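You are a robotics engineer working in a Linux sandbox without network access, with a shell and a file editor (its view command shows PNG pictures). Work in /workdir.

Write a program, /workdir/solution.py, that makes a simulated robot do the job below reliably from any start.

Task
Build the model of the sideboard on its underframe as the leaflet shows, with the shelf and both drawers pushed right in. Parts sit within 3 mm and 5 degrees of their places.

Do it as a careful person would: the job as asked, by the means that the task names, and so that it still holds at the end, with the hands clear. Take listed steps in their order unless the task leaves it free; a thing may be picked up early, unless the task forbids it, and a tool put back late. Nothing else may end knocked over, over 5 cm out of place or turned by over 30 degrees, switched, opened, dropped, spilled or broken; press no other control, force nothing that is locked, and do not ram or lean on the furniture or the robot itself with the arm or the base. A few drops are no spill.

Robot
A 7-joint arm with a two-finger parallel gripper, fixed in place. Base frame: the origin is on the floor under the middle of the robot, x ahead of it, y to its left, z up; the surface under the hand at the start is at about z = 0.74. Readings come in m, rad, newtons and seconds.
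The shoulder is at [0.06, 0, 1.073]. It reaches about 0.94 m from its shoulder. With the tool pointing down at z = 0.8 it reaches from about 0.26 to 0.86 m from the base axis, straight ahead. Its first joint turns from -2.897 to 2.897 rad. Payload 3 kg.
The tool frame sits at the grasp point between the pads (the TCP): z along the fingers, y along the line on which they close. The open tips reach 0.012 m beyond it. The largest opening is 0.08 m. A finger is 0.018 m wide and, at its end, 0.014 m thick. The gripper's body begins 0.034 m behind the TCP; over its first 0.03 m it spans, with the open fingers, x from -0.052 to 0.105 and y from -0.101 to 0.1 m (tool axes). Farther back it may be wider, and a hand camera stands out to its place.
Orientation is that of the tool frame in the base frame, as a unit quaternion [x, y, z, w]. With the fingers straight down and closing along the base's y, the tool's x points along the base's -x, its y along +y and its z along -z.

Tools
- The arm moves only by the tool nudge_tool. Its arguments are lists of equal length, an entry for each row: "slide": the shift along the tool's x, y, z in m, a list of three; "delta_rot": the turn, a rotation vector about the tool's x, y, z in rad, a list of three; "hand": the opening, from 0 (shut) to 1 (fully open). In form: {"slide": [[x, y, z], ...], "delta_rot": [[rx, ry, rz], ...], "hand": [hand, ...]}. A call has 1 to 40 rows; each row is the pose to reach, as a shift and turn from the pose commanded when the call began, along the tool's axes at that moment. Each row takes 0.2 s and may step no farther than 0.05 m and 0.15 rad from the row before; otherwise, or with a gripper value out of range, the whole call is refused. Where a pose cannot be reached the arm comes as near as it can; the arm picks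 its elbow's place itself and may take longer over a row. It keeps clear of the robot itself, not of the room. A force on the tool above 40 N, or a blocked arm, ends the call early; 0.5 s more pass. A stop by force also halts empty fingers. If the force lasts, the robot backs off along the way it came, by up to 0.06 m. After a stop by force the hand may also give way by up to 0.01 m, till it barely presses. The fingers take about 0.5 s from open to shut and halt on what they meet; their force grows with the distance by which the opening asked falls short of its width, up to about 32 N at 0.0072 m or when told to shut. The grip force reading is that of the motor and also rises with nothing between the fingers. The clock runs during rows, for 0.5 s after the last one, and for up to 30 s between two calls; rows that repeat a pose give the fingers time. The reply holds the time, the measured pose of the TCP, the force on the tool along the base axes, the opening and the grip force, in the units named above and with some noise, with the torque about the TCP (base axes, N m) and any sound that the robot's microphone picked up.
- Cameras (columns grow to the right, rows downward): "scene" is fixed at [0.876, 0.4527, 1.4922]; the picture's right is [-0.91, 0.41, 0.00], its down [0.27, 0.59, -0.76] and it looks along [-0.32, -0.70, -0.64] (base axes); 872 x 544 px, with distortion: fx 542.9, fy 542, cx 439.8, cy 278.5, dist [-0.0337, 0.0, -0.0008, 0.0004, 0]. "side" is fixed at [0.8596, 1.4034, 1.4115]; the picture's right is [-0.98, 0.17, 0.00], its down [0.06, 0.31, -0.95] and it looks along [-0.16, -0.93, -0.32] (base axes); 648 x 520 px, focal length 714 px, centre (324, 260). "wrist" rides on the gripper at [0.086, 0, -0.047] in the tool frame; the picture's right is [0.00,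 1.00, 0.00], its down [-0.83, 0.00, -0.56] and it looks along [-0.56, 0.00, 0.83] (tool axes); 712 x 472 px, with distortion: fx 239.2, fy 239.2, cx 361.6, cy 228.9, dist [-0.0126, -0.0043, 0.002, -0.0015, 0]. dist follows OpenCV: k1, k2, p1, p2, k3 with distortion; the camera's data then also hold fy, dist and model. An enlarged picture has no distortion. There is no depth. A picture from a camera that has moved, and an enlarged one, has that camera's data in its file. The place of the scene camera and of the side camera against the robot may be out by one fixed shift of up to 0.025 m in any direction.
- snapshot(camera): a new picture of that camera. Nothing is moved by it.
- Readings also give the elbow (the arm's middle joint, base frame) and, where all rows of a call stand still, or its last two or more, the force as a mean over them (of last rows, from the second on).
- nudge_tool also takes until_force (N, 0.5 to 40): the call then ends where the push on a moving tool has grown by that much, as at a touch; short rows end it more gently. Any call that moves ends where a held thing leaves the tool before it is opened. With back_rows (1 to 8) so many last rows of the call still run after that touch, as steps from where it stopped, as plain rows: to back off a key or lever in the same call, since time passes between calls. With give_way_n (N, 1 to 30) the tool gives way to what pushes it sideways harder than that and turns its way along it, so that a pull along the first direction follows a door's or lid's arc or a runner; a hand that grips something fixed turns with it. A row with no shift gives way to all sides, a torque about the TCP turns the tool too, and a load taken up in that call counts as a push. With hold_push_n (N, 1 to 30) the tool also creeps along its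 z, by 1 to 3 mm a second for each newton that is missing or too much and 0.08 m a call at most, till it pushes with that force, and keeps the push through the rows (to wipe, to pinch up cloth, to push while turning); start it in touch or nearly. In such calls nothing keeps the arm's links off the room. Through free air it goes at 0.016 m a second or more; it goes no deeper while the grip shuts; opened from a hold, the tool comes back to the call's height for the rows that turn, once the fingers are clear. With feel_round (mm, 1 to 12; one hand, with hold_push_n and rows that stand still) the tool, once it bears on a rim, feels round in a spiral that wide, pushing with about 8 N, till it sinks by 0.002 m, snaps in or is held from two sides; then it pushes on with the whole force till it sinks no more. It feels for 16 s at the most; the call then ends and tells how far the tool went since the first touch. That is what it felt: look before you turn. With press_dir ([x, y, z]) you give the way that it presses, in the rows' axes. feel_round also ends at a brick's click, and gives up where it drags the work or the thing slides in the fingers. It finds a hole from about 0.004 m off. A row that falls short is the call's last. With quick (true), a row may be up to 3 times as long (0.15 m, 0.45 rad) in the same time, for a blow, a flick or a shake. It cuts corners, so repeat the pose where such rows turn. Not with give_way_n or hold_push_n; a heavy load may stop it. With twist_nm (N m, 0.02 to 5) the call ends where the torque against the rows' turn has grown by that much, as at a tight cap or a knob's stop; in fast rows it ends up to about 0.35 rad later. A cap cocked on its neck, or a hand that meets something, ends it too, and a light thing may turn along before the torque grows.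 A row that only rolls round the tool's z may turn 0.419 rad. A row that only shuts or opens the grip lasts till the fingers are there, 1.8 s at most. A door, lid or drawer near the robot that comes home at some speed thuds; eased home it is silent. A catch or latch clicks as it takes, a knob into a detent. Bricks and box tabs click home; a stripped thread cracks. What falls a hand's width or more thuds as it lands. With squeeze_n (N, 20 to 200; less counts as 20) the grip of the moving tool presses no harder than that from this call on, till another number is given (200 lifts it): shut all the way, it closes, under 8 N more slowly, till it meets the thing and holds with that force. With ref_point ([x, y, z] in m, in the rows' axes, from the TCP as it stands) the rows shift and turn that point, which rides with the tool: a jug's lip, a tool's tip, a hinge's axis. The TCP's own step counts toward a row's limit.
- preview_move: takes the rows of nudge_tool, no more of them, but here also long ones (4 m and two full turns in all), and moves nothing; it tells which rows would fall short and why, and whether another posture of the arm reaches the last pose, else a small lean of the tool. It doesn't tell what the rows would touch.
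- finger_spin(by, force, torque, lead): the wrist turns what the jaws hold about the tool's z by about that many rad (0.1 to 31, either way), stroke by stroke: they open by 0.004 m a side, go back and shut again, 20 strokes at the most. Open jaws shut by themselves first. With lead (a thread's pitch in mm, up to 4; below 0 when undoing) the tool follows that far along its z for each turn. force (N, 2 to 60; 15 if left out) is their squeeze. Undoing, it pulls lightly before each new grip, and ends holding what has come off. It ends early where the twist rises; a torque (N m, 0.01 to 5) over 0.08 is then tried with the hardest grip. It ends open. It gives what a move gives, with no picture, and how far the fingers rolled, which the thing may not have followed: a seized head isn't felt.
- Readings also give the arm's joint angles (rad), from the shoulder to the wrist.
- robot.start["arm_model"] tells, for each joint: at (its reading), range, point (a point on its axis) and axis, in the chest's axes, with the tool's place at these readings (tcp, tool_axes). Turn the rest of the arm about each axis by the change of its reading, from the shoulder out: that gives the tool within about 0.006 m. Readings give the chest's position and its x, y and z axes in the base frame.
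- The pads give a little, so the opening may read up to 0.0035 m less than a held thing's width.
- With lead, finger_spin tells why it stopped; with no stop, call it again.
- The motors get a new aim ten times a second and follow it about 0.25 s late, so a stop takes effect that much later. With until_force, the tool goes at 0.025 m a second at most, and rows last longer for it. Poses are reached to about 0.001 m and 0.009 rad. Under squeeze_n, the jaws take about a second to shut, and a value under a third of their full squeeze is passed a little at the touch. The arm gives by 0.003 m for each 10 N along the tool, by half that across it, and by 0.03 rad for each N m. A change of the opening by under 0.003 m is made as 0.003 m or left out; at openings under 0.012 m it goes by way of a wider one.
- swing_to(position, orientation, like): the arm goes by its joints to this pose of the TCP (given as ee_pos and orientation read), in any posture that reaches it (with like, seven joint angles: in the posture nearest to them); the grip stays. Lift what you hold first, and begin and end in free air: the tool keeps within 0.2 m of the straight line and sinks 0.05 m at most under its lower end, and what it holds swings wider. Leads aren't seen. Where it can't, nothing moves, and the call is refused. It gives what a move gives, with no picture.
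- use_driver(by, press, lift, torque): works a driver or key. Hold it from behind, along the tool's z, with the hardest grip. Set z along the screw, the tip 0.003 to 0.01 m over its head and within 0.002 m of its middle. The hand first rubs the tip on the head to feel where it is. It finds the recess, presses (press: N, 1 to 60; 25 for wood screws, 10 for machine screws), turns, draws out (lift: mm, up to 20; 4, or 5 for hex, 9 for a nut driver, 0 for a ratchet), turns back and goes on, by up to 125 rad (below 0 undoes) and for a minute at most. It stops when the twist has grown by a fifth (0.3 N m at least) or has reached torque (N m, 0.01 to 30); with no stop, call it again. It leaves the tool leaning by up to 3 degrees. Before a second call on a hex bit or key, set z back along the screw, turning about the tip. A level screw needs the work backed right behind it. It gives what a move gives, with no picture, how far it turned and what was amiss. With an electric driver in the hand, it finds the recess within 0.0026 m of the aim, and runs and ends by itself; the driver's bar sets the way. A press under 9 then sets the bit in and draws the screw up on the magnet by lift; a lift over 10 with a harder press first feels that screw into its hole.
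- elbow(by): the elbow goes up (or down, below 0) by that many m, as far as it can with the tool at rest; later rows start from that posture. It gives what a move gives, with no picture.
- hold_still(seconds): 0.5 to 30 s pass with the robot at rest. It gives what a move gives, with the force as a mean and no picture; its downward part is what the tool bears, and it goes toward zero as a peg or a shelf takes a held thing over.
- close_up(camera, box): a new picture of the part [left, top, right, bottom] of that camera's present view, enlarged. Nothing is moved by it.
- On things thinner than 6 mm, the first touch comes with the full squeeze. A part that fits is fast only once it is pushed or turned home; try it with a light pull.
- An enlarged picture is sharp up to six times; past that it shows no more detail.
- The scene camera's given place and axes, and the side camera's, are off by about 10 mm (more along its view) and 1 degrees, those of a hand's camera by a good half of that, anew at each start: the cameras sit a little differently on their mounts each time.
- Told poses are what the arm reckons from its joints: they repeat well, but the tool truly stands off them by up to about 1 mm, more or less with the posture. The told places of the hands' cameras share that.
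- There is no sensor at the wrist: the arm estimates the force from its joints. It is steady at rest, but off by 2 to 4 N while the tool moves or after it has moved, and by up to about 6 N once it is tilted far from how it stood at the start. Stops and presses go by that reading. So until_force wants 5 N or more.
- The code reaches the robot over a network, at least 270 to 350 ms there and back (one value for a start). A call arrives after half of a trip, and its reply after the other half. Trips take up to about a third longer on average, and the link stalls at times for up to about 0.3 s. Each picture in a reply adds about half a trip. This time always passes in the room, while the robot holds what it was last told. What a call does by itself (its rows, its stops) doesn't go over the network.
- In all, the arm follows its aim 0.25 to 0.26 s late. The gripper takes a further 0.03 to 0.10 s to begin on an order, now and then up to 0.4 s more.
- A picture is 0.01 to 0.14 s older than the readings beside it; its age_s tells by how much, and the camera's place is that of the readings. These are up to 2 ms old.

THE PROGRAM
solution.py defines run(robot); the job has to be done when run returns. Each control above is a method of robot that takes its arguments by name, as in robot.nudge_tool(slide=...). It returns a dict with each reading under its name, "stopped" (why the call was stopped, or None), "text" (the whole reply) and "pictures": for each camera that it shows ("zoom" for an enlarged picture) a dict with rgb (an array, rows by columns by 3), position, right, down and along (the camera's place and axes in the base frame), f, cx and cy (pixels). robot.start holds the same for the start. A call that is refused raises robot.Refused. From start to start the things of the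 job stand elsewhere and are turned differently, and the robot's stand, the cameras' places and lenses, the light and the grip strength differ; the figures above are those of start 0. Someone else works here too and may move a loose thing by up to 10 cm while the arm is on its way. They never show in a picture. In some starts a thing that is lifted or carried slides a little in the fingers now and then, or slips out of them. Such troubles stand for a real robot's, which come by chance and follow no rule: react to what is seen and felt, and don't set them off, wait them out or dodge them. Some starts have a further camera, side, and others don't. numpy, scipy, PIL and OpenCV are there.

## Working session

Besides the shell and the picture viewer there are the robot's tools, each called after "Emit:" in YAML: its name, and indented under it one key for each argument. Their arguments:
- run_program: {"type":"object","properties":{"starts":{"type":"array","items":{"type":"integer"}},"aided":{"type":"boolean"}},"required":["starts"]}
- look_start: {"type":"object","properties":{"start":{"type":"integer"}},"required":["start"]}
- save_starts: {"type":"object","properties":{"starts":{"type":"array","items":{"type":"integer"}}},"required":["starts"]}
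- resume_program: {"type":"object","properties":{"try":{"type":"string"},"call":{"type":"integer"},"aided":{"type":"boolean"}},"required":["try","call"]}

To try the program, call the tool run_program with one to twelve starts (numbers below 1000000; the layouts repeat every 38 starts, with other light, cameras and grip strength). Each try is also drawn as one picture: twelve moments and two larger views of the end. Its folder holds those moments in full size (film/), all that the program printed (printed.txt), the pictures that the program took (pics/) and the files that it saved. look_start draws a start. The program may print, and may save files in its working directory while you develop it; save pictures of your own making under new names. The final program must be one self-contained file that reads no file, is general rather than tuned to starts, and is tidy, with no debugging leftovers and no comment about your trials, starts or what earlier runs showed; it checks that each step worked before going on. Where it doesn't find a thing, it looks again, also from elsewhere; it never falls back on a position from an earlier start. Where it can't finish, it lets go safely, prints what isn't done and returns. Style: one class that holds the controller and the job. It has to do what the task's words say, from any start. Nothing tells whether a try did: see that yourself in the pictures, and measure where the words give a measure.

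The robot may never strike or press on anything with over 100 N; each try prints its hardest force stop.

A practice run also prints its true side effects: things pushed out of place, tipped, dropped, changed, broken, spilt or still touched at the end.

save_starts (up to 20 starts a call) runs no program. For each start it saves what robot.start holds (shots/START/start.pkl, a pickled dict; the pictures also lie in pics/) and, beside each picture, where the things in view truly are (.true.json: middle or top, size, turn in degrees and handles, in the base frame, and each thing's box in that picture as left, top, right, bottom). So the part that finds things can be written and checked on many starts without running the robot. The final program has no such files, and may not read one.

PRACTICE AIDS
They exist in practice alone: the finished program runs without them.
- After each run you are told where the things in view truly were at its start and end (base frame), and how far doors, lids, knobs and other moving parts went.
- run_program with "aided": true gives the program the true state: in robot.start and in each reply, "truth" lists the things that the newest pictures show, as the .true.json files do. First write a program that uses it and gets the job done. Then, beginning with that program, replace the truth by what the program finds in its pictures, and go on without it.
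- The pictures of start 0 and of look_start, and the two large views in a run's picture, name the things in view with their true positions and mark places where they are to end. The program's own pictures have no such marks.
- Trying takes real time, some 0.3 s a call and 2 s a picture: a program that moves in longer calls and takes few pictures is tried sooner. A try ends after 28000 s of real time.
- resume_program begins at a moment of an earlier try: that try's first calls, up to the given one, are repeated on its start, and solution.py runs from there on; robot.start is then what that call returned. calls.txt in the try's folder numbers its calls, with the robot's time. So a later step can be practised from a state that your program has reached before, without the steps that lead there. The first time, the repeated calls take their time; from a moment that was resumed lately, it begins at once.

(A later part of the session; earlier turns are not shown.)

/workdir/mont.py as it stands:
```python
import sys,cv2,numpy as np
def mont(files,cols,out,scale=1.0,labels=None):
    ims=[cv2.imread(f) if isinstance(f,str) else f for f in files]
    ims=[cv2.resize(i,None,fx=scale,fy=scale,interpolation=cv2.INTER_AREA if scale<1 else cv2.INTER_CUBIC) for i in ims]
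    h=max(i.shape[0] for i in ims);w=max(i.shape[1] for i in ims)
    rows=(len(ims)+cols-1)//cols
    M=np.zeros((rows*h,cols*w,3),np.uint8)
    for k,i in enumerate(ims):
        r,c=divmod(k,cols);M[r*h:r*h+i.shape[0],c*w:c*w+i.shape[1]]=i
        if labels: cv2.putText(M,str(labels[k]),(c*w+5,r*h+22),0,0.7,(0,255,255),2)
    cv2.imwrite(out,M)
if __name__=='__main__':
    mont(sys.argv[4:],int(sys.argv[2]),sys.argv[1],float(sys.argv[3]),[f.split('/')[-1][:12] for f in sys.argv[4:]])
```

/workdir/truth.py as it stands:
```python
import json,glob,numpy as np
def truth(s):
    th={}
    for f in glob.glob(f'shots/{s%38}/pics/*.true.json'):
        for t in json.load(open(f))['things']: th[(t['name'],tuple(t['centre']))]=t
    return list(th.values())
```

```bash
cd /workdir; cat calan.py dim.py
```

```text
import numpy as np, cv2, pickle, sys
from scipy.spatial.transform import Rotation as Rot
from scipy.optimize import least_squares
np.set_printoptions(suppress=True,precision=3,linewidth=160)
D=pickle.load(open(sys.argv[1],'rb'))
class Cam:
    def __init__(s,p):
        s.rgb=p['rgb']; s.R0=np.stack([p['right'],p['down'],p['along']],1); u,_,v=np.linalg.svd(s.R0); s.R0=u@v; s.p0=np.array(p['position'])
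        s.K=np.array([[p['f'],0,p['cx']],[0,p.get('fy',p['f']),p['cy']],[0,0,1]]); s.d=np.array(p.get('dist',np.zeros(5)),float); s.set(np.zeros(6))
    def set(s,x): s.R=s.R0@Rot.from_rotvec(x[3:]).as_matrix(); s.p=s.p0+s.R0@x[:3]
    def proj(s,P):
        q=(P-s.p)@s.R; z=np.maximum(q[...,2],1e-3); x=q[...,0]/z; y=q[...,1]/z; r=x*x+y*y; k1,k2,p1,p2,_=s.d
        g=1+k1*r+k2*r*r; g=np.where(r>3.6,1e3,g)
        return np.stack([s.K[0,0]*(x*g+2*p1*x*y+p2*(r+2*x*x))+s.K[0,2],s.K[1,1]*(y*g+p1*(r+2*y*y)+2*p2*x*y)+s.K[1,2]],-1)
C=[Cam(d['pic']) for d in D]
res=0.001; xs=np.arange(0.2,0.9,res); ys=np.arange(-0.6,0.6,res)
def ortho(c,z):
    X,Y=np.meshgrid(xs,ys,indexing='ij'); P=np.stack([X,Y,np.full_like(X,z)],-1); uv=c.proj(P).astype(np.float32)
    im=cv2.remap(c.rgb,uv[...,0],uv[...,1],cv2.INTER_CUBIC).astype(np.float32)
    blue=((im[...,2]>im[...,0]*1.08)&(im[...,2]>25)).astype(np.uint8)
    blue=cv2.morphologyEx(blue,cv2.MORPH_CLOSE,np.ones((9,9)))
    dist=np.linalg.norm(P-c.p,axis=-1)
    blue&=(dist<0.5)&~((uv[...,1]>310)&(abs(uv[...,0]-360)>70)&(abs(uv[...,0]-360)<290))
    g=np.log(im.mean(-1)+10); g=cv2.GaussianBlur(g,(0,0),1)-cv2.GaussianBlur(g,(0,0),5)
    return g,cv2.erode(blue,np.ones((29,29))),im
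def match(z,S):
    O=[ortho(c,z)[:2] for c in C]; obs=[]; pts=[]; taken=np.ones(O[0][1].shape,np.uint8)
    for i,(g,m) in enumerate(O):
        near=np.hypot(*(np.stack(np.meshgrid(xs,ys,indexing='ij'),-1)-C[i].p[:2]).transpose(2,0,1))<0.25
        f=cv2.goodFeaturesToTrack(g,60,0.05,18,mask=m&taken&near,blockSize=9)
        if f is None: continue
        for u,v in f[:,0].astype(int):
            if min(u,v)<40 or u>len(ys)-40 or v>len(xs)-40: continue
            cv2.circle(taken,(int(u),int(v)),18,0,-1)
            t=g[v-12:v+13,u-12:u+13]; oo=[]
            for j,(h,n) in enumerate(O):
                if not n[v,u]: continue
                r=cv2.matchTemplate(h[v-12-S:v+13+S,u-12-S:u+13+S],t,cv2.TM_CCOEFF_NORMED); _,mx,_,(a,b)=cv2.minMaxLoc(r)
                if mx<0.75 or min(a,b)<1 or max(a,b)>=2*S: continue
                H=np.array([[r[b,a+1]-2*mx+r[b,a-1],(r[b+1,a+1]+r[b-1,a-1]-r[b+1,a-1]-r[b-1,a+1])/4],[0,r[b+1,a]-2*mx+r[b-1,a]]]);H[1,0]=H[0,1]
                d=-np.linalg.solve(H,[(r[b,a+1]-r[b,a-1])/2,(r[b+1,a]-r[b-1,a])/2])
                if abs(d).max()>1: continue
                P=np.array([xs[v]+(b-S+d[1])*res,ys[u]+(a-S+d[0])*res,z]); oo.append((len(pts),j,*C[j].proj(P)))
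            if len(oo)>=3: obs+=oo; pts.append([xs[v],ys[u]])
    return np.array(obs),np.array(pts)
def solve(obs,free,x0):
    k=obs[:,0].astype(int); j=obs[:,1].astype(int); n=np.bincount(k)
    ray=np.c_[cv2.undistortPointsIter(obs[:,None,2:].copy(),C[0].K,C[0].d,None,None,(3,50,1e-10))[:,0],np.ones(len(k))]
    R0=np.array([c.R0 for c in C]); p0=np.array([c.p0 for c in C])
    def f(x,w=0.03):
        e=x[7:].reshape(-1,6) if free else np.zeros((len(C),6))
        R=Rot.from_rotvec(e[:,3:]).as_matrix()@R0@Rot.from_rotvec(x[3:6]).as_matrix(); p=p0+R0@x[:3]+e[:,:3]
        d=np.einsum('nij,nj->ni',R[j],ray); P=p[j]+d*((x[6]-p[j,2])/d[:,2])[:,None]
        M=np.stack([np.bincount(k,P[:,a])/n for a in (0,1)],1)
        return np.r_[((P[:,:2]-M[k])*1e3).ravel(),(e*[1,1,1,.3,.3,.3]).ravel()*1e3*0.15]
    r=least_squares(f,x0,loss='soft_l1',f_scale=0.3,x_scale=1e-3); print('n',len(k),'med',np.median(abs(r.fun[:2*len(k)])),'x',r.x[:7]*1e3); return r.x
x=np.r_[np.zeros(6),0.74]
for S in (16,4):
    obs,pts=match(x[6],S); x=solve(obs,False,x)
    for c in C:c.set(x[:6])
xf=solve(obs,True,np.r_[x,np.zeros(6*len(C))])
for e,d in zip(xf[7:].reshape(-1,6),D): print(e*1e3,d['read']['ee_pos'],d['read']['joint angles'])
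pickle.dump((obs,x,xf),open('calan.pkl','wb'))
import pickle,sys
for f in ('10_geom','20_shapes','30_vision'): exec(open(f'src/{f}.py').read())
from mont import mont
np.set_printoptions(suppress=True,precision=2,linewidth=180)
CAL=np.array([-4.967,-1.703,7.075,-6.152,-0.735,-2.135])*1e-3
def mkview(p):
    R=np.stack([p['right'],p['down'],p['along']],1); R=Rotation.from_matrix(R).as_matrix()
    return SimpleNamespace(rgb=p['rgb'],image=cv2.GaussianBlur(p['rgb'].astype(np.float32),(0,0),0.6),pose=pose(p['position'],R)@pose(CAL[:3],CAL[3:]),fx=p['f'],fy=p.get('fy',p['f']),cx=p['cx'],cy=p['cy'],dist=p.get('dist',np.zeros(5)),hand=[])
D={k:mkview(p) for k,p in pickle.load(open('runs/007_start1/meas.pkl','rb')).items()}
import json,glob
for f in glob.glob('runs/004_start1/pics/*zoom.json'):
    p=json.load(open(f)); p['rgb']=cv2.imread(f.replace('json','png'))[...,::-1].copy(); D['z'+f.split('/')[-1][:3]]=mkview(p)
def draw(v,items,scale=1):
    im=cv2.resize(v.rgb[...,::-1],None,fx=scale,fy=scale,interpolation=cv2.INTER_CUBIC)
    for sh,w,oth in items:
        for u in project(v,apply(w,sh.points[visible_edges(v,sh,w,oth)])):
            cv2.circle(im,tuple((((u+0.5)*scale-0.5)*16).astype(int)),14,(0,255,0),-1,cv2.LINE_AA,4)
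    return im
def dims(names,sh,w,rng=(4e-3,4e-3,0,0,0,.03),spread=(5e-3,5e-3,3e-4,2e-3,2e-3,.1),others=[],sym=(1,0,0),each=True):
    vs=[D[n] for n in names]
    w=search_pose(vs,sh,w,others,rng); r=fit_pose(vs,sh,w,others,np.array(spread)); print(names,'pose',r.pose[:3,3]*1e3,np.degrees(yaw_of(r.pose)),'sup',r.support)
    key=lambda k,c:(k,round(abs(c)*1e3 if sym[k] else c*1e3,2))
    A=[];B=[];W=[];cols={};ims=[]
    for vi,v in enumerate(vs):
        q=fit_pose([v],sh,r.pose,others,np.array([3,3,2,1,1,1])*1e-4); ims.append(draw(v,[(sh,q.pose,others)]))
        if not q.count: continue
        seen,pl,J,t=q.detail
        off=inv(r.pose)@q.pose; pl=pl+J@np.r_[off[:3,3],rotvec(off)]
        idx=seen[0][1]; st,_,_=edge_profiles(v,sh,q.pose,idx,lambda j:np.full(len(j),7.0),7); cl,plc=edge_peaks(st); pk=(cl*np.exp(-.5*(plc/2.5)**2)).argmax(1); rr=np.arange(len(pk)); t=cl[rr,pk]; pl=plc[rr,pk]+J@np.r_[off[:3,3],rotvec(off)]
        for i,p_,j,t_ in zip(idx,pl,J,t):
            if abs(sh.along[i]).max()<0.9999 or abs(sh.outward[i]).sum()<2: 
                continue
            row={('v',vi,k):j[k] for k in range(3)}; row.update({('g',k):j[k] for k in range(6)})
            for k in range(3):
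                if sh.along[i][k]==0: c=sh.points[i][k]; row[key(k,c)]=j[k]*(np.sign(c) if sym[k] else 1)
            for c in row: cols.setdefault(c,len(cols))
            A.append(row);B.append(p_);W.append(t_)
    M=np.zeros((len(A),len(cols)))
    for i,row in enumerate(A):
        for c,x in row.items(): M[i,cols[c]]=x
    pri=np.array([1/1.5e-4 if c[0]=='v' else 1/spread[c[1]] if c[0]=='g' else 1/1e-3 for c in cols]); B=np.array(B);W=np.array(W); x=np.zeros(len(cols))
    for s in (3,2,1.5,1,.7,.5,.5):
        ww=W/(1+((B-M@x)/s)**2)**2/0.25; N=(M.T*ww)@M+np.diag(pri**2); x=np.linalg.solve(N,M.T@(ww*B))
    sd=np.sqrt(np.diag(np.linalg.inv(N)))
    for k in range(3): print('  ','xyz'[k],' '.join(f'{c[1]}->{c[1]+x[i]*1e3:.2f}({sd[i]*1e3:.2f})' for c,i in sorted((c,i) for c,i in cols.items() if c[0]==k)))
    return ims,r.pose
if __name__=='__main__':
    XS=[-163,-77,0,77,163]
    bb=make_shape([box(342,45,(0,11))],[box(about(x,7.7),16.7,(0,11)) for x in XS]+[box(318,(13.2,18.9),(6,11))],[(x,0,11,3.35) for x in(-119.5,119.5)])
    i1,_=dims(['bb1','bb2','bb3','bb4','z016'],bb,flat(.41,.226,.74,np.radians(88)))
    tb=make_shape([box(348,45,(0,11))],[box(about(x,7.7),16.7,(0,11)) for x in XS])
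    i2,_=dims(['tb1','tb2','tb3','z020'],tb,flat(.34,.195,.74,np.radians(90)))
    uf=make_shape([box(300,about(y,14),(20,34)) for y in(-22.5,22.5)]+[box(about(x,18),84,(0,24)) for x in(-134,134)],[],[(x,y,44,1.8) for x in(-119.5,119.5) for y in(-22.5,22.5)])
    i3,_=dims(['uf1','uf2','uf3','uf4','z013','z023'],uf,flat(.552,-.007,.74,np.radians(93)),sym=(1,1,0))
    mont([i1[2],i1[3],i2[0],i3[0],i3[2],i3[3]],2,'v/a.png')
```

```bash
cd /workdir; python3 mont.py v/a.png 2 1.0 runs/003_start2/pics/00[1-6]_zoom.png; python3 mont.py v/b.png 3 0.8 runs/004_start1/pics/0*_wrist.png; ls runs/007_start1/pics | grep png | tr '\n' ' '
```

```text
000_scene.png 000_side.png 000_wrist.png 002_zoom.png 004_zoom.png 007_zoom.png 009_zoom.png 012_zoom.png 014_zoom.png 016_zoom.png 020_zoom.png 023_zoom.png 025_zoom.png 028_zoom.png 031_zoom.png 034_zoom.png 037_zoom.png 040_zoom.png 043_zoom.png 045_zoom.png 048_zoom.png 050_zoom.png 054_zoom.png 057_zoom.png 059_zoom.png 062_zoom.png 064_zoom.png 068_wrist.png 072_wrist.png 074_wrist.png 075_zoom.png 077_zoom.png 079_zoom.png 082_zoom.png 091_wrist.png 094_wrist.png 100_zoom.png 101_zoom.png 
```

View /workdir/v/a.png

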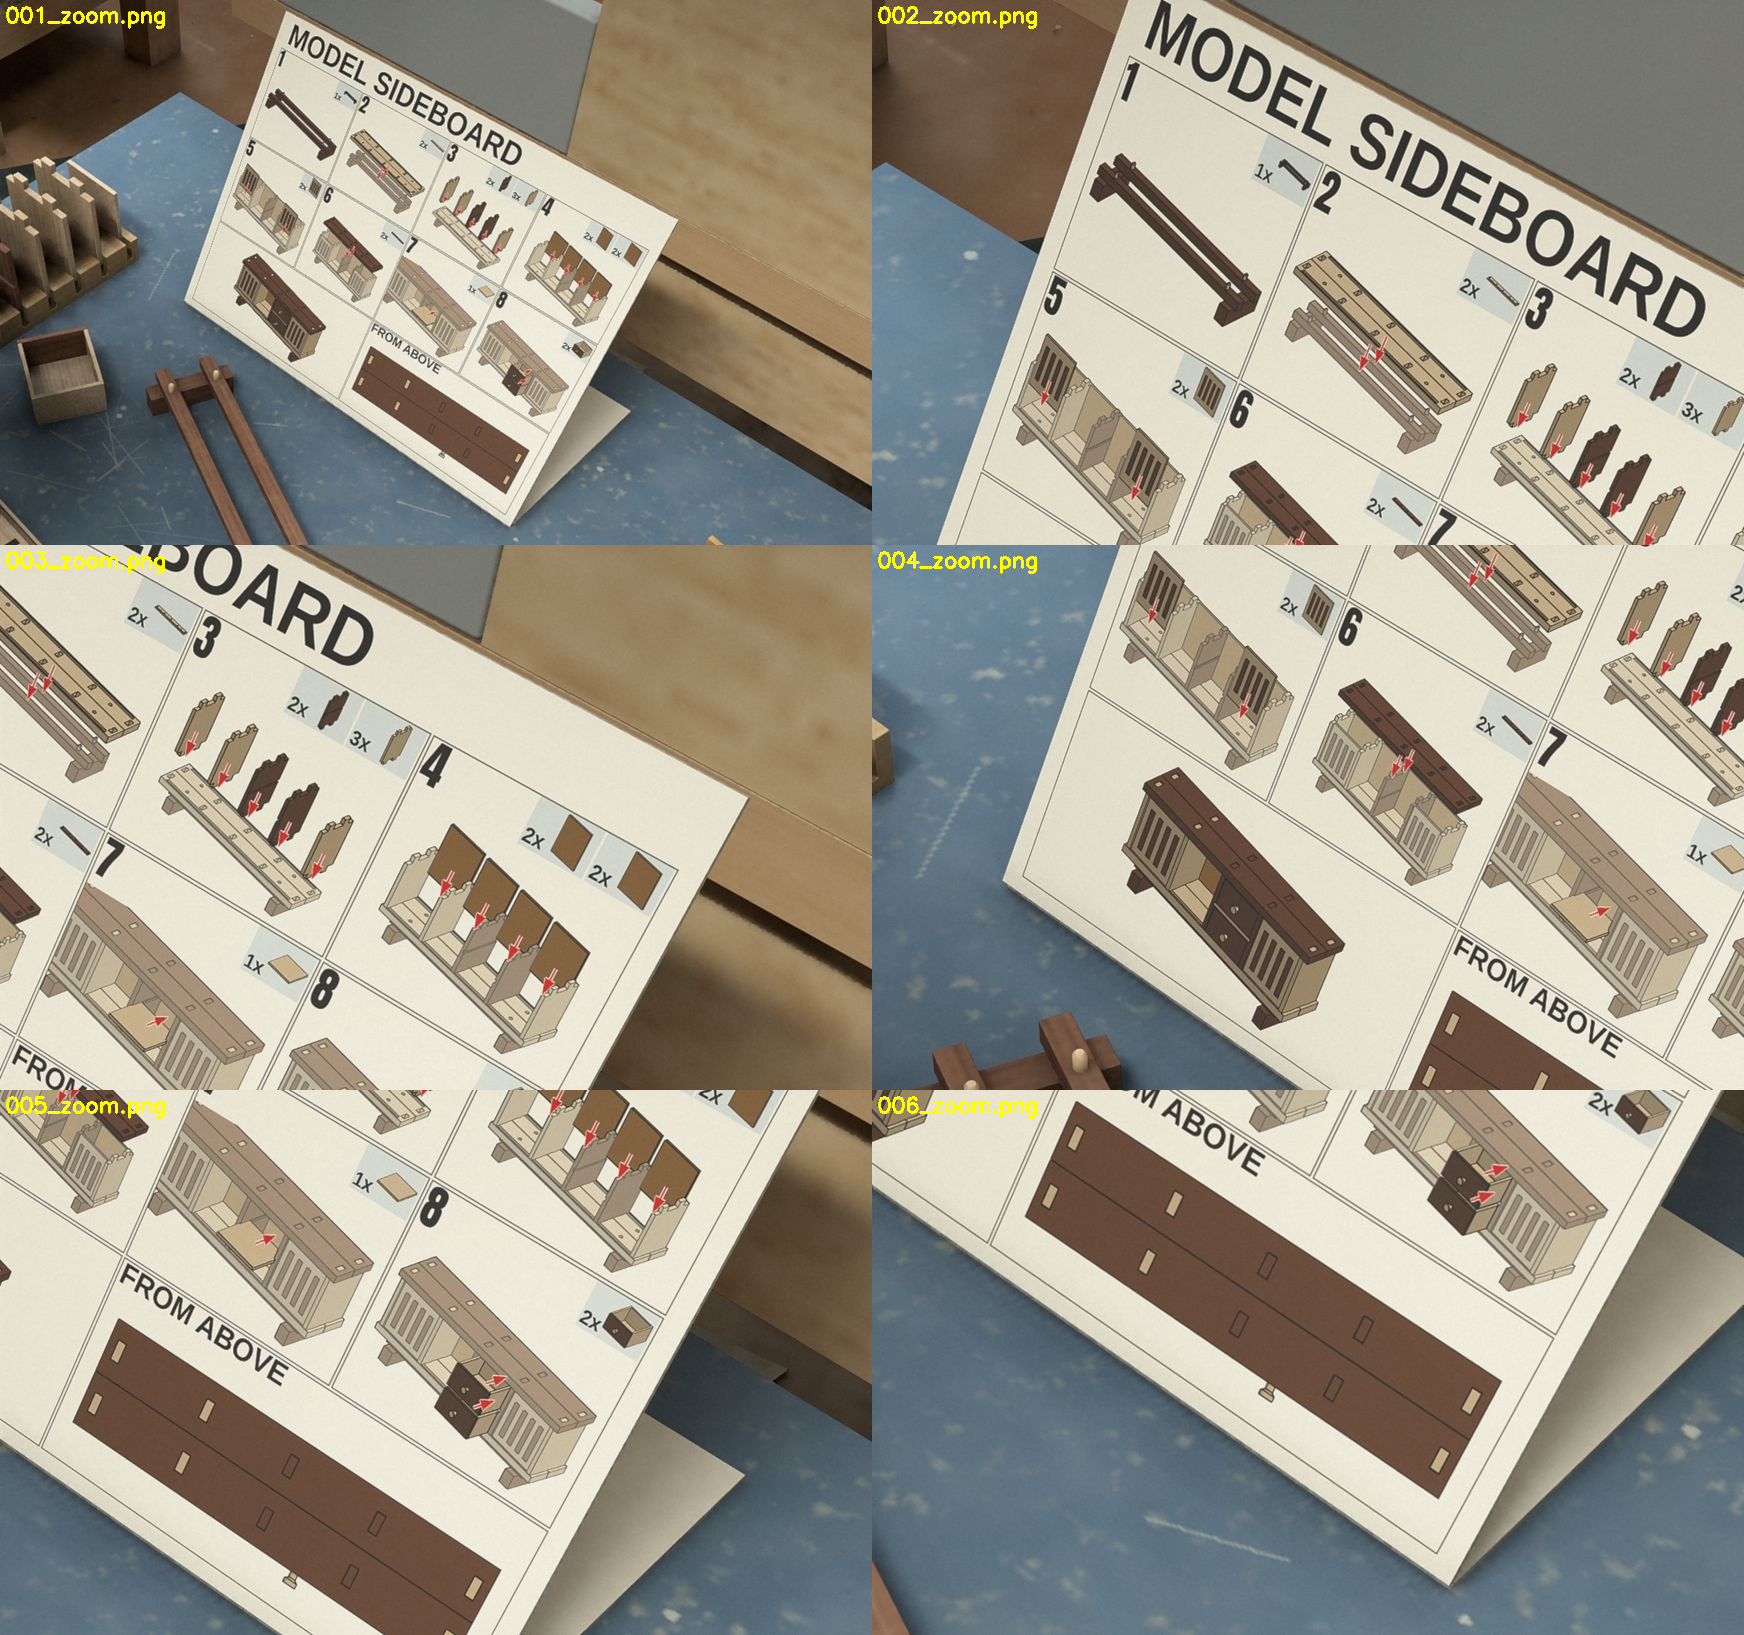

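View /workdir/v/b.png

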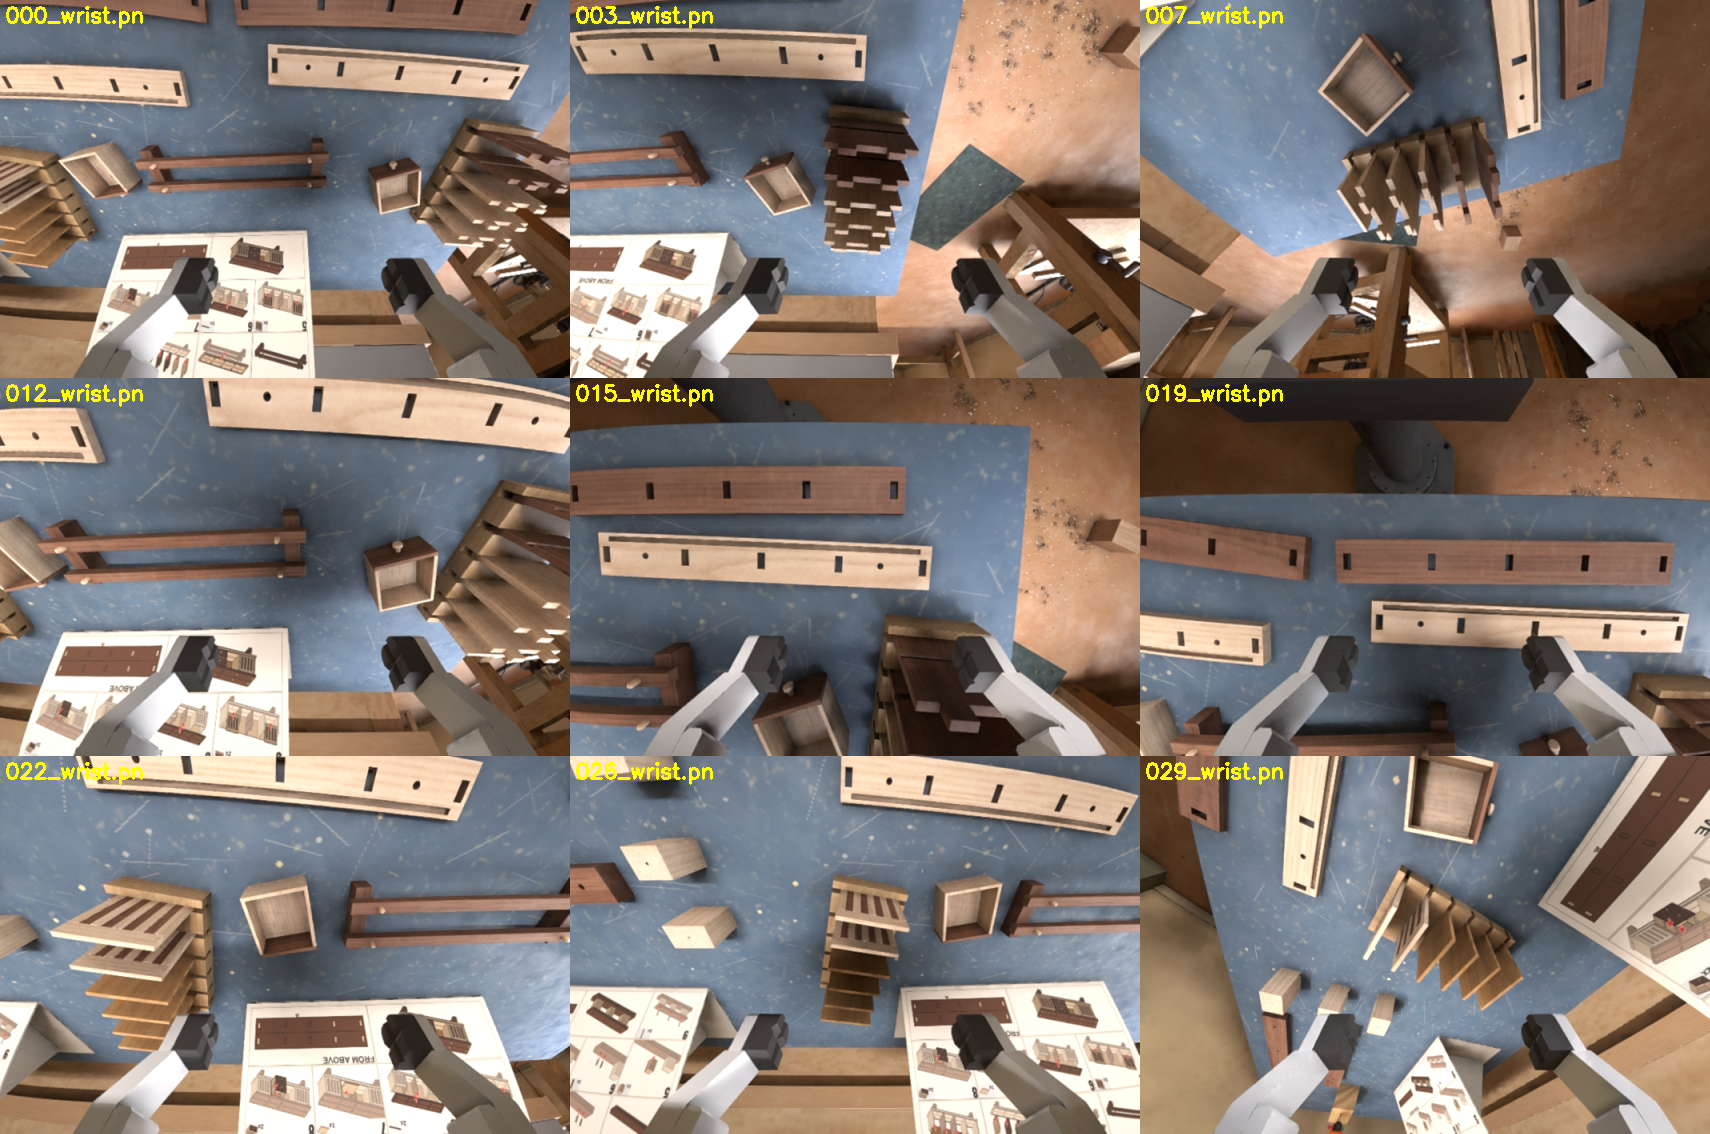

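```bash
cd /workdir; python3 mont.py v/a.png 3 0.8 runs/007_start1/pics/{068_wrist,072_wrist,074_wrist,075_zoom,077_zoom,091_wrist,094_wrist,100_zoom,101_zoom}.png; python3 mont.py v/b.png 3 0.8 runs/007_start1/pics/{031,034,037,040,043,045,048,050,054}_zoom.png
```

```text
(no output)
```

View /workdir/v/a.png

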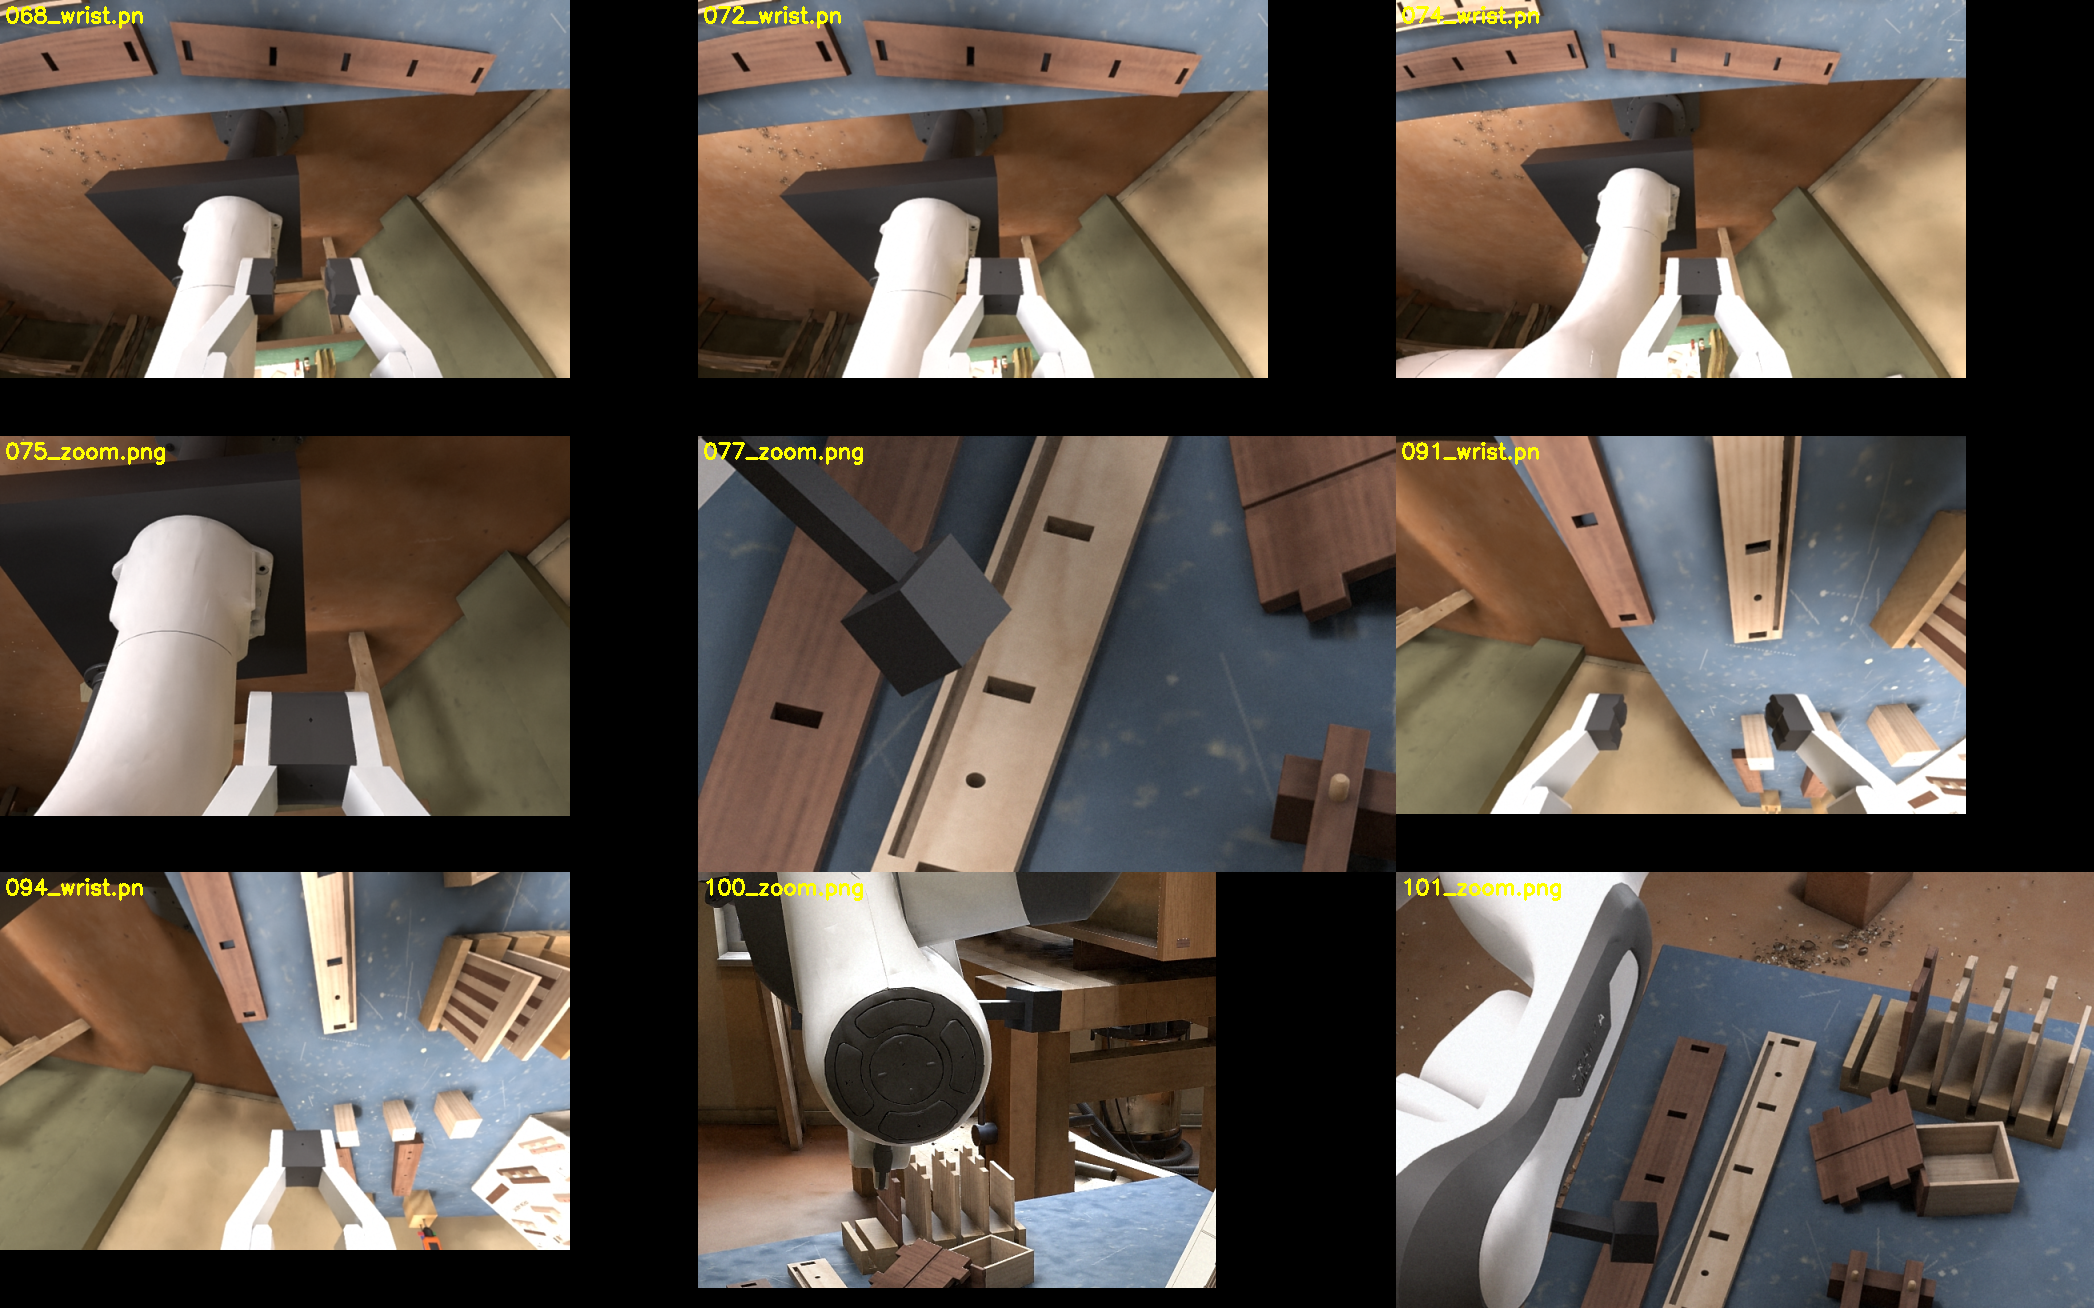

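View /workdir/v/b.png

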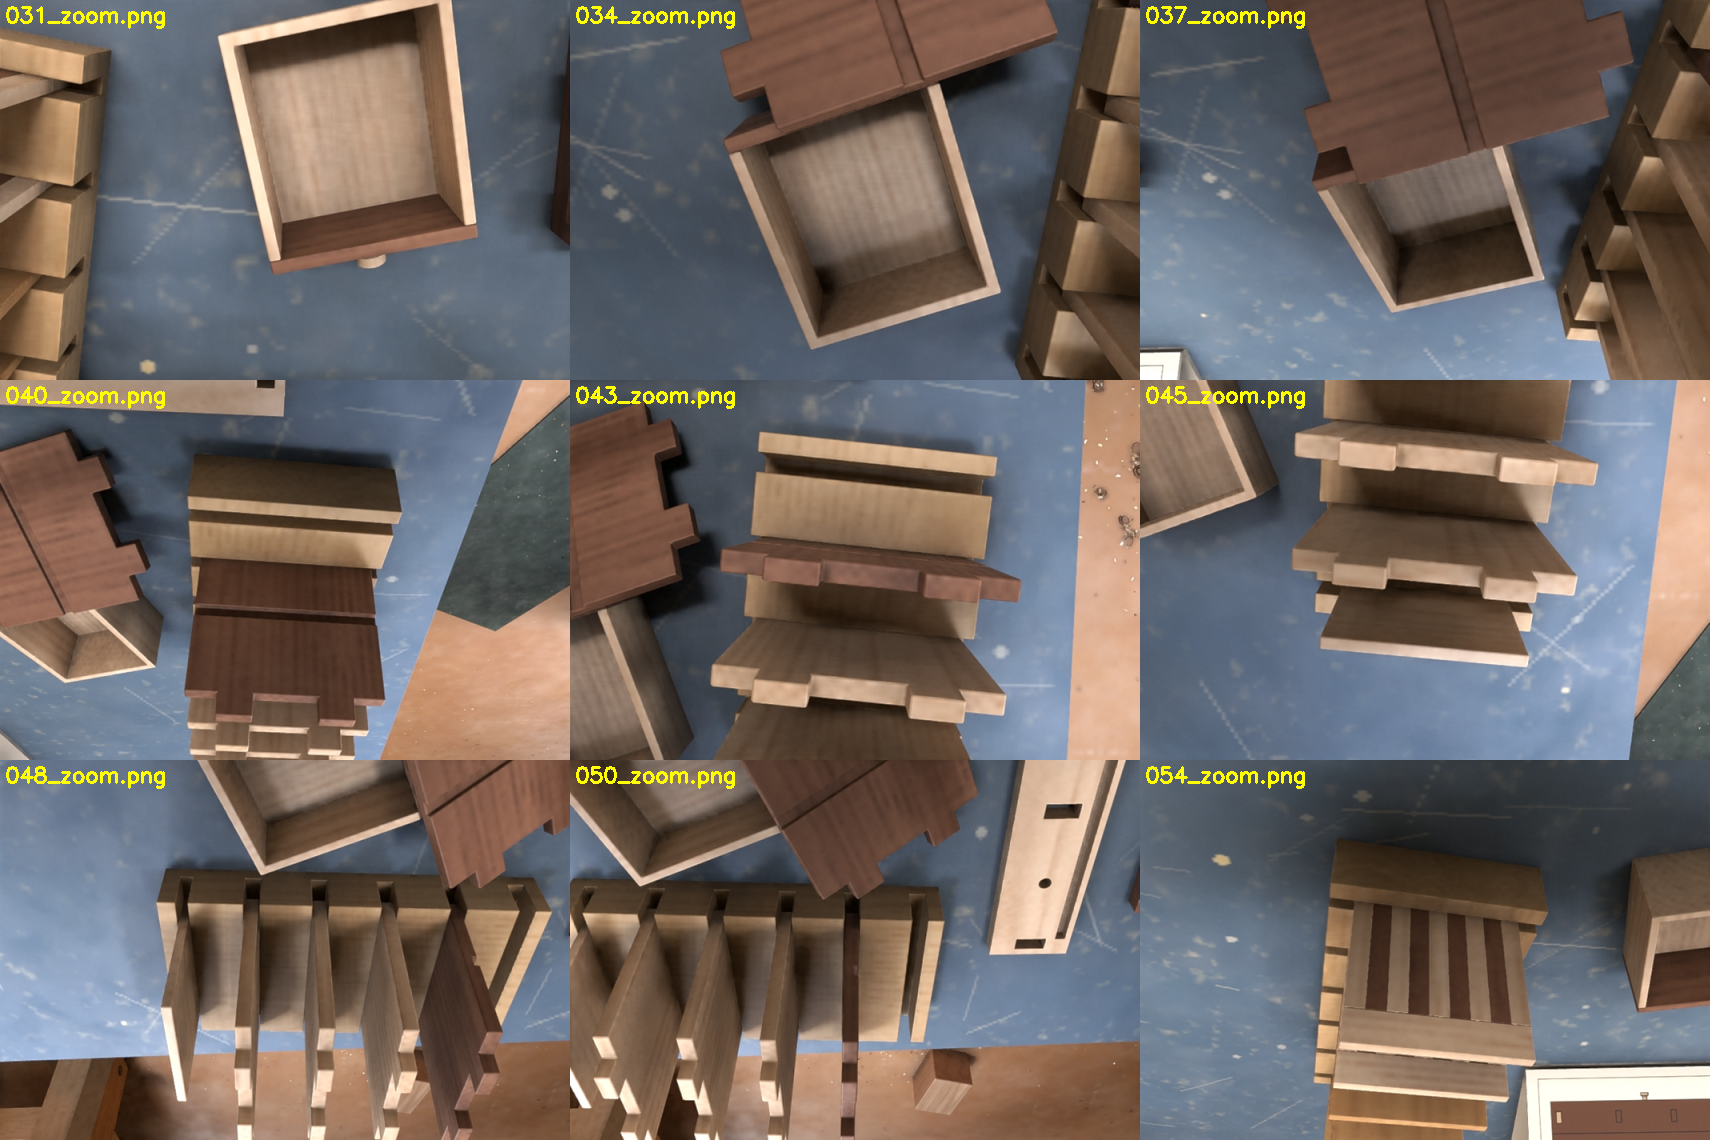

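```bash
cd /workdir; cat > q.py <<'E'
from truth import *
import pickle
from scipy.spatial.transform import Rotation as R
np.set_printoptions(suppress=True,precision=4,linewidth=200)
for s in range(38):
    d=pickle.load(open(f'shots/{s}/start.pkl','rb')); T=truth(s)
    u=[t for t in T if 'underframe' in t['name']][0]
    b=lambda p:np.degrees(np.arctan2(p[1],p[0]-.06)); r=lambda p:np.hypot(p[1],p[0]-.06)
    bs=[b(t['centre'])-b(d['ee_pos']) for t in T]
    am=d['arm_model']; Rt=np.array(am['tool_axes']).T; w=d['pictures']['wrist']; Rc=np.stack([w['right'],w['down'],w['along']],1)
    m=Rt.T@(np.array(w['position'])-np.array(am['tcp'])-d['chest position'])
    sc=d['pictures']['scene']
    print(s,'ee b%4.0f r%.2f z%.2f yaw%4.0f'%(b(d['ee_pos']),r(d['ee_pos']),d['ee_pos'][2],np.degrees(np.arctan2(-Rt[1,0],-Rt[0,0]))),'uf b%4.0f r%.2f'%(b(u['centre']),r(u['centre'])),'rel %4.0f %4.0f'%(min(bs),max(bs)),'tb',[int((t['yaw']-u['yaw']+90)%360-90) for t in T if t['name']=='top board'],'bb',[int((t['yaw']-u['yaw']+90)%360-90) for t in T if t['name']=='bottom board'],'sc',np.round(sc['position'],2),'side' in d['pictures'], m if s<4 else '', (Rt.T@Rc)[:,2] if s<4 else '')
E
python3 q.py; python3 - <<'E'
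import json
print(json.load(open('/workdir/shots/5/pics/000_scene.json')))
E
```

```text
0 ee b -49 r0.44 z1.04 yaw   0 uf b -34 r0.49 rel  -23   52 tb [174, 179] bb [175, -1] sc [0.88 0.45 1.49] True [ 0.0855  0.0007 -0.0478] [-0.5634 -0.0003  0.8262]
1 ee b  12 r0.42 z1.00 yaw  -0 uf b  -1 r0.49 rel  -50   32 tb [-3, 170] bb [-5, 173] sc [ 0.58 -0.84  1.92] True [ 0.0851 -0.     -0.0476] [-0.5624  0.0019  0.8269]
2 ee b  33 r0.43 z1.07 yaw   0 uf b   6 r0.59 rel  -60    4 tb [20, 27] bb [199, 206] sc [ 0.15 -0.45  1.68] True [ 0.0865  0.0004 -0.0477] [-0.5627  0.0005  0.8267]
3 ee b  -4 r0.35 z1.05 yaw  -0 uf b -33 r0.51 rel  -68    9 tb [1, 3] bb [3, 184] sc [-0.57 -0.8   1.55] True [ 0.0861 -0.0006 -0.0481] [-0.5623  0.0006  0.8269]
4 ee b  52 r0.45 z1.08 yaw  -0 uf b  51 r0.61 rel  -36   34 tb [173, 179] bb [172, 1] sc [ 0.69 -0.31  1.49] True  
5 ee b  20 r0.44 z1.04 yaw  -0 uf b  -6 r0.56 rel  -67   21 tb [153, 158] bb [152, -30] sc [-0.53 -1.09  1.81] True  
6 ee b -75 r0.43 z1.07 yaw   0 uf b -52 r0.61 rel  -12   59 tb [156, 165] bb [154, -21] sc [0.73 0.24 1.51] True  
7 ee b -35 r0.39 z1.07 yaw   0 uf b  -4 r0.48 rel   -6   79 tb [-2, 0] bb [-3, 174] sc [0.12 0.54 1.67] True  
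8 ee b  -1 r0.47 z1.06 yaw   0 uf b   3 r0.54 rel  -40   44 tb [-14, -10] bb [-13, 173] sc [0.15 0.97 1.71] True  
9 ee b -37 r0.35 z1.06 yaw   0 uf b -36 r0.53 rel  -41   32 tb [157, -18] bb [-20, 160] sc [ 0.08 -0.81  1.67] True  
10 ee b -19 r0.43 z1.03 yaw   0 uf b -35 r0.49 rel  -69   23 tb [0, 4] bb [1, 180] sc [-0.36 -0.62  1.48] True  
11 ee b -20 r0.43 z1.05 yaw  -0 uf b  16 r0.55 rel   -4   76 tb [22, 19] bb [14, 25] sc [0.21 0.73 1.66] True  
12 ee b   4 r0.43 z1.01 yaw   0 uf b -46 r0.57 rel  -88   -7 tb [165, 177] bb [-11, 177] sc [-0.17 -0.45  1.69] True  
13 ee b  70 r0.35 z1.09 yaw   0 uf b  49 r0.62 rel  -64   10 tb [211, 214] bb [215, 27] sc [ 0.48 -0.28  1.66] True  
14 ee b  87 r0.46 z1.07 yaw  -0 uf b  48 r0.57 rel  -78   -5 tb [-5, 5] bb [-9, 178] sc [ 0.71 -0.34  1.52] True  
15 ee b  94 r0.44 z1.07 yaw  -0 uf b  47 r0.61 rel  -87  -14 tb [-26, 155] bb [-32, 162] sc [ 0.72 -0.44  1.44] True  
16 ee b -17 r0.40 z1.06 yaw   0 uf b -43 r0.55 rel  -61   13 tb [179, 179] bb [183, -12] sc [-0.65 -0.66  1.63] True  
17 ee b  15 r0.35 z1.02 yaw   0 uf b   1 r0.62 rel  -47   26 tb [7, 180] bb [7, 184] sc [0.38 0.65 1.67] True  
18 ee b -32 r0.43 z1.00 yaw   0 uf b  -2 r0.53 rel   -5   70 tb [-6, -6] bb [-11, 173] sc [-0.18  0.96  2.23] True  
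19 ee b  32 r0.35 z1.10 yaw  -0 uf b  36 r0.54 rel  -28   41 tb [-7, -8] bb [-7, 176] sc [ 1.06 -0.5   1.78] True  
20 ee b  63 r0.48 z1.00 yaw  -0 uf b  50 r0.58 rel  -52   25 tb [-26, -21] bb [-27, 153] sc [0.92 0.4  1.69] True  
21 ee b  34 r0.51 z1.10 yaw   0 uf b  58 r0.56 rel  -24   52 tb [-17, -16] bb [-14, 162] sc [-0.38  0.72  1.47] True  
22 ee b -11 r0.39 z1.07 yaw   0 uf b -10 r0.55 rel  -36   42 tb [14, 10] bb [20, 182] sc [0.12 1.   1.61] True  
23 ee b  38 r0.47 z1.02 yaw  -0 uf b  41 r0.53 rel  -27   43 tb [-7, -8] bb [-5, 171] sc [0.03 0.77 1.71] True  
24 ee b  33 r0.39 z1.01 yaw   0 uf b   9 r0.61 rel  -59   10 tb [6, 7] bb [1, 177] sc [ 0.11 -0.54  1.48] True  
25 ee b  -5 r0.39 z1.06 yaw  -0 uf b  34 r0.60 rel    7   77 tb [31, 26] bb [29, 205] sc [-0.31  0.45  1.97] True  
26 ee b  85 r0.51 z1.05 yaw  -0 uf b  45 r0.54 rel  -80   -2 tb [8, 6] bb [8, 189] sc [ 0.61 -0.46  1.45] True  
27 ee b  14 r0.39 z1.09 yaw   0 uf b  41 r0.61 rel   -5   64 tb [162, 153] bb [156, -24] sc [-0.4   0.56  1.93] True  
28 ee b -17 r0.44 z1.03 yaw   0 uf b -43 r0.50 rel  -67   11 tb [193, 191] bb [185, 13] sc [-0.75 -0.52  1.63] True  
29 ee b -15 r0.45 z1.10 yaw  -0 uf b  11 r0.47 rel  -14   62 tb [4, -3] bb [1, 179] sc [0.1  0.56 1.71] True  
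30 ee b  76 r0.36 z1.10 yaw  -0 uf b  59 r0.56 rel  -53   13 tb [-6, -8] bb [-11, 170] sc [ 0.62 -0.36  1.47] True  
31 ee b  78 r0.40 z1.09 yaw  -0 uf b  48 r0.65 rel  -64    7 tb [-21, -25] bb [-19, 157] sc [ 0.59 -0.28  1.59] True  
32 ee b -30 r0.39 z1.06 yaw  -0 uf b   5 r0.55 rel   -3   71 tb [202, 207] bb [204, 27] sc [-0.07  0.61  1.5 ] True  
33 ee b -51 r0.50 z1.00 yaw   0 uf b -21 r0.45 rel   -5   77 tb [7, 10] bb [8, 184] sc [0.02 0.41 1.6 ] True  
34 ee b -25 r0.42 z1.00 yaw  -0 uf b   4 r0.51 rel   -8   70 tb [-29, -23] bb [-26, 153] sc [0.13 0.74 1.59] True  
35 ee b -84 r0.41 z1.06 yaw   0 uf b -37 r0.60 rel    7   75 tb [7, 8] bb [3, 184] sc [0.79 0.31 1.56] True  
36 ee b  58 r0.50 z1.04 yaw   0 uf b  10 r0.51 rel  -93  -11 tb [12, 10] bb [11, 193] sc [ 0.04 -0.45  1.59] True  
37 ee b  74 r0.42 z1.09 yaw   0 uf b  52 r0.54 rel  -55   15 tb [-13, -9] bb [-7, 173] sc [ 0.73 -0.52  1.82] True  
{'position': [-0.5276, -1.0905, 1.808], 'right': [0.6786, -0.7345, 0.0], 'down': [-0.3966, -0.3664, -0.8417], 'along': [0.6183, 0.5712, -0.5399], 'f': 715.8, 'cx': 439.8, 'cy': 278.5, 'fy': 714.6, 'dist': [-0.0337, 0.0, -0.0008, 0.0004, 0], 'model': 'radial', 'age_s': 0.082}
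```

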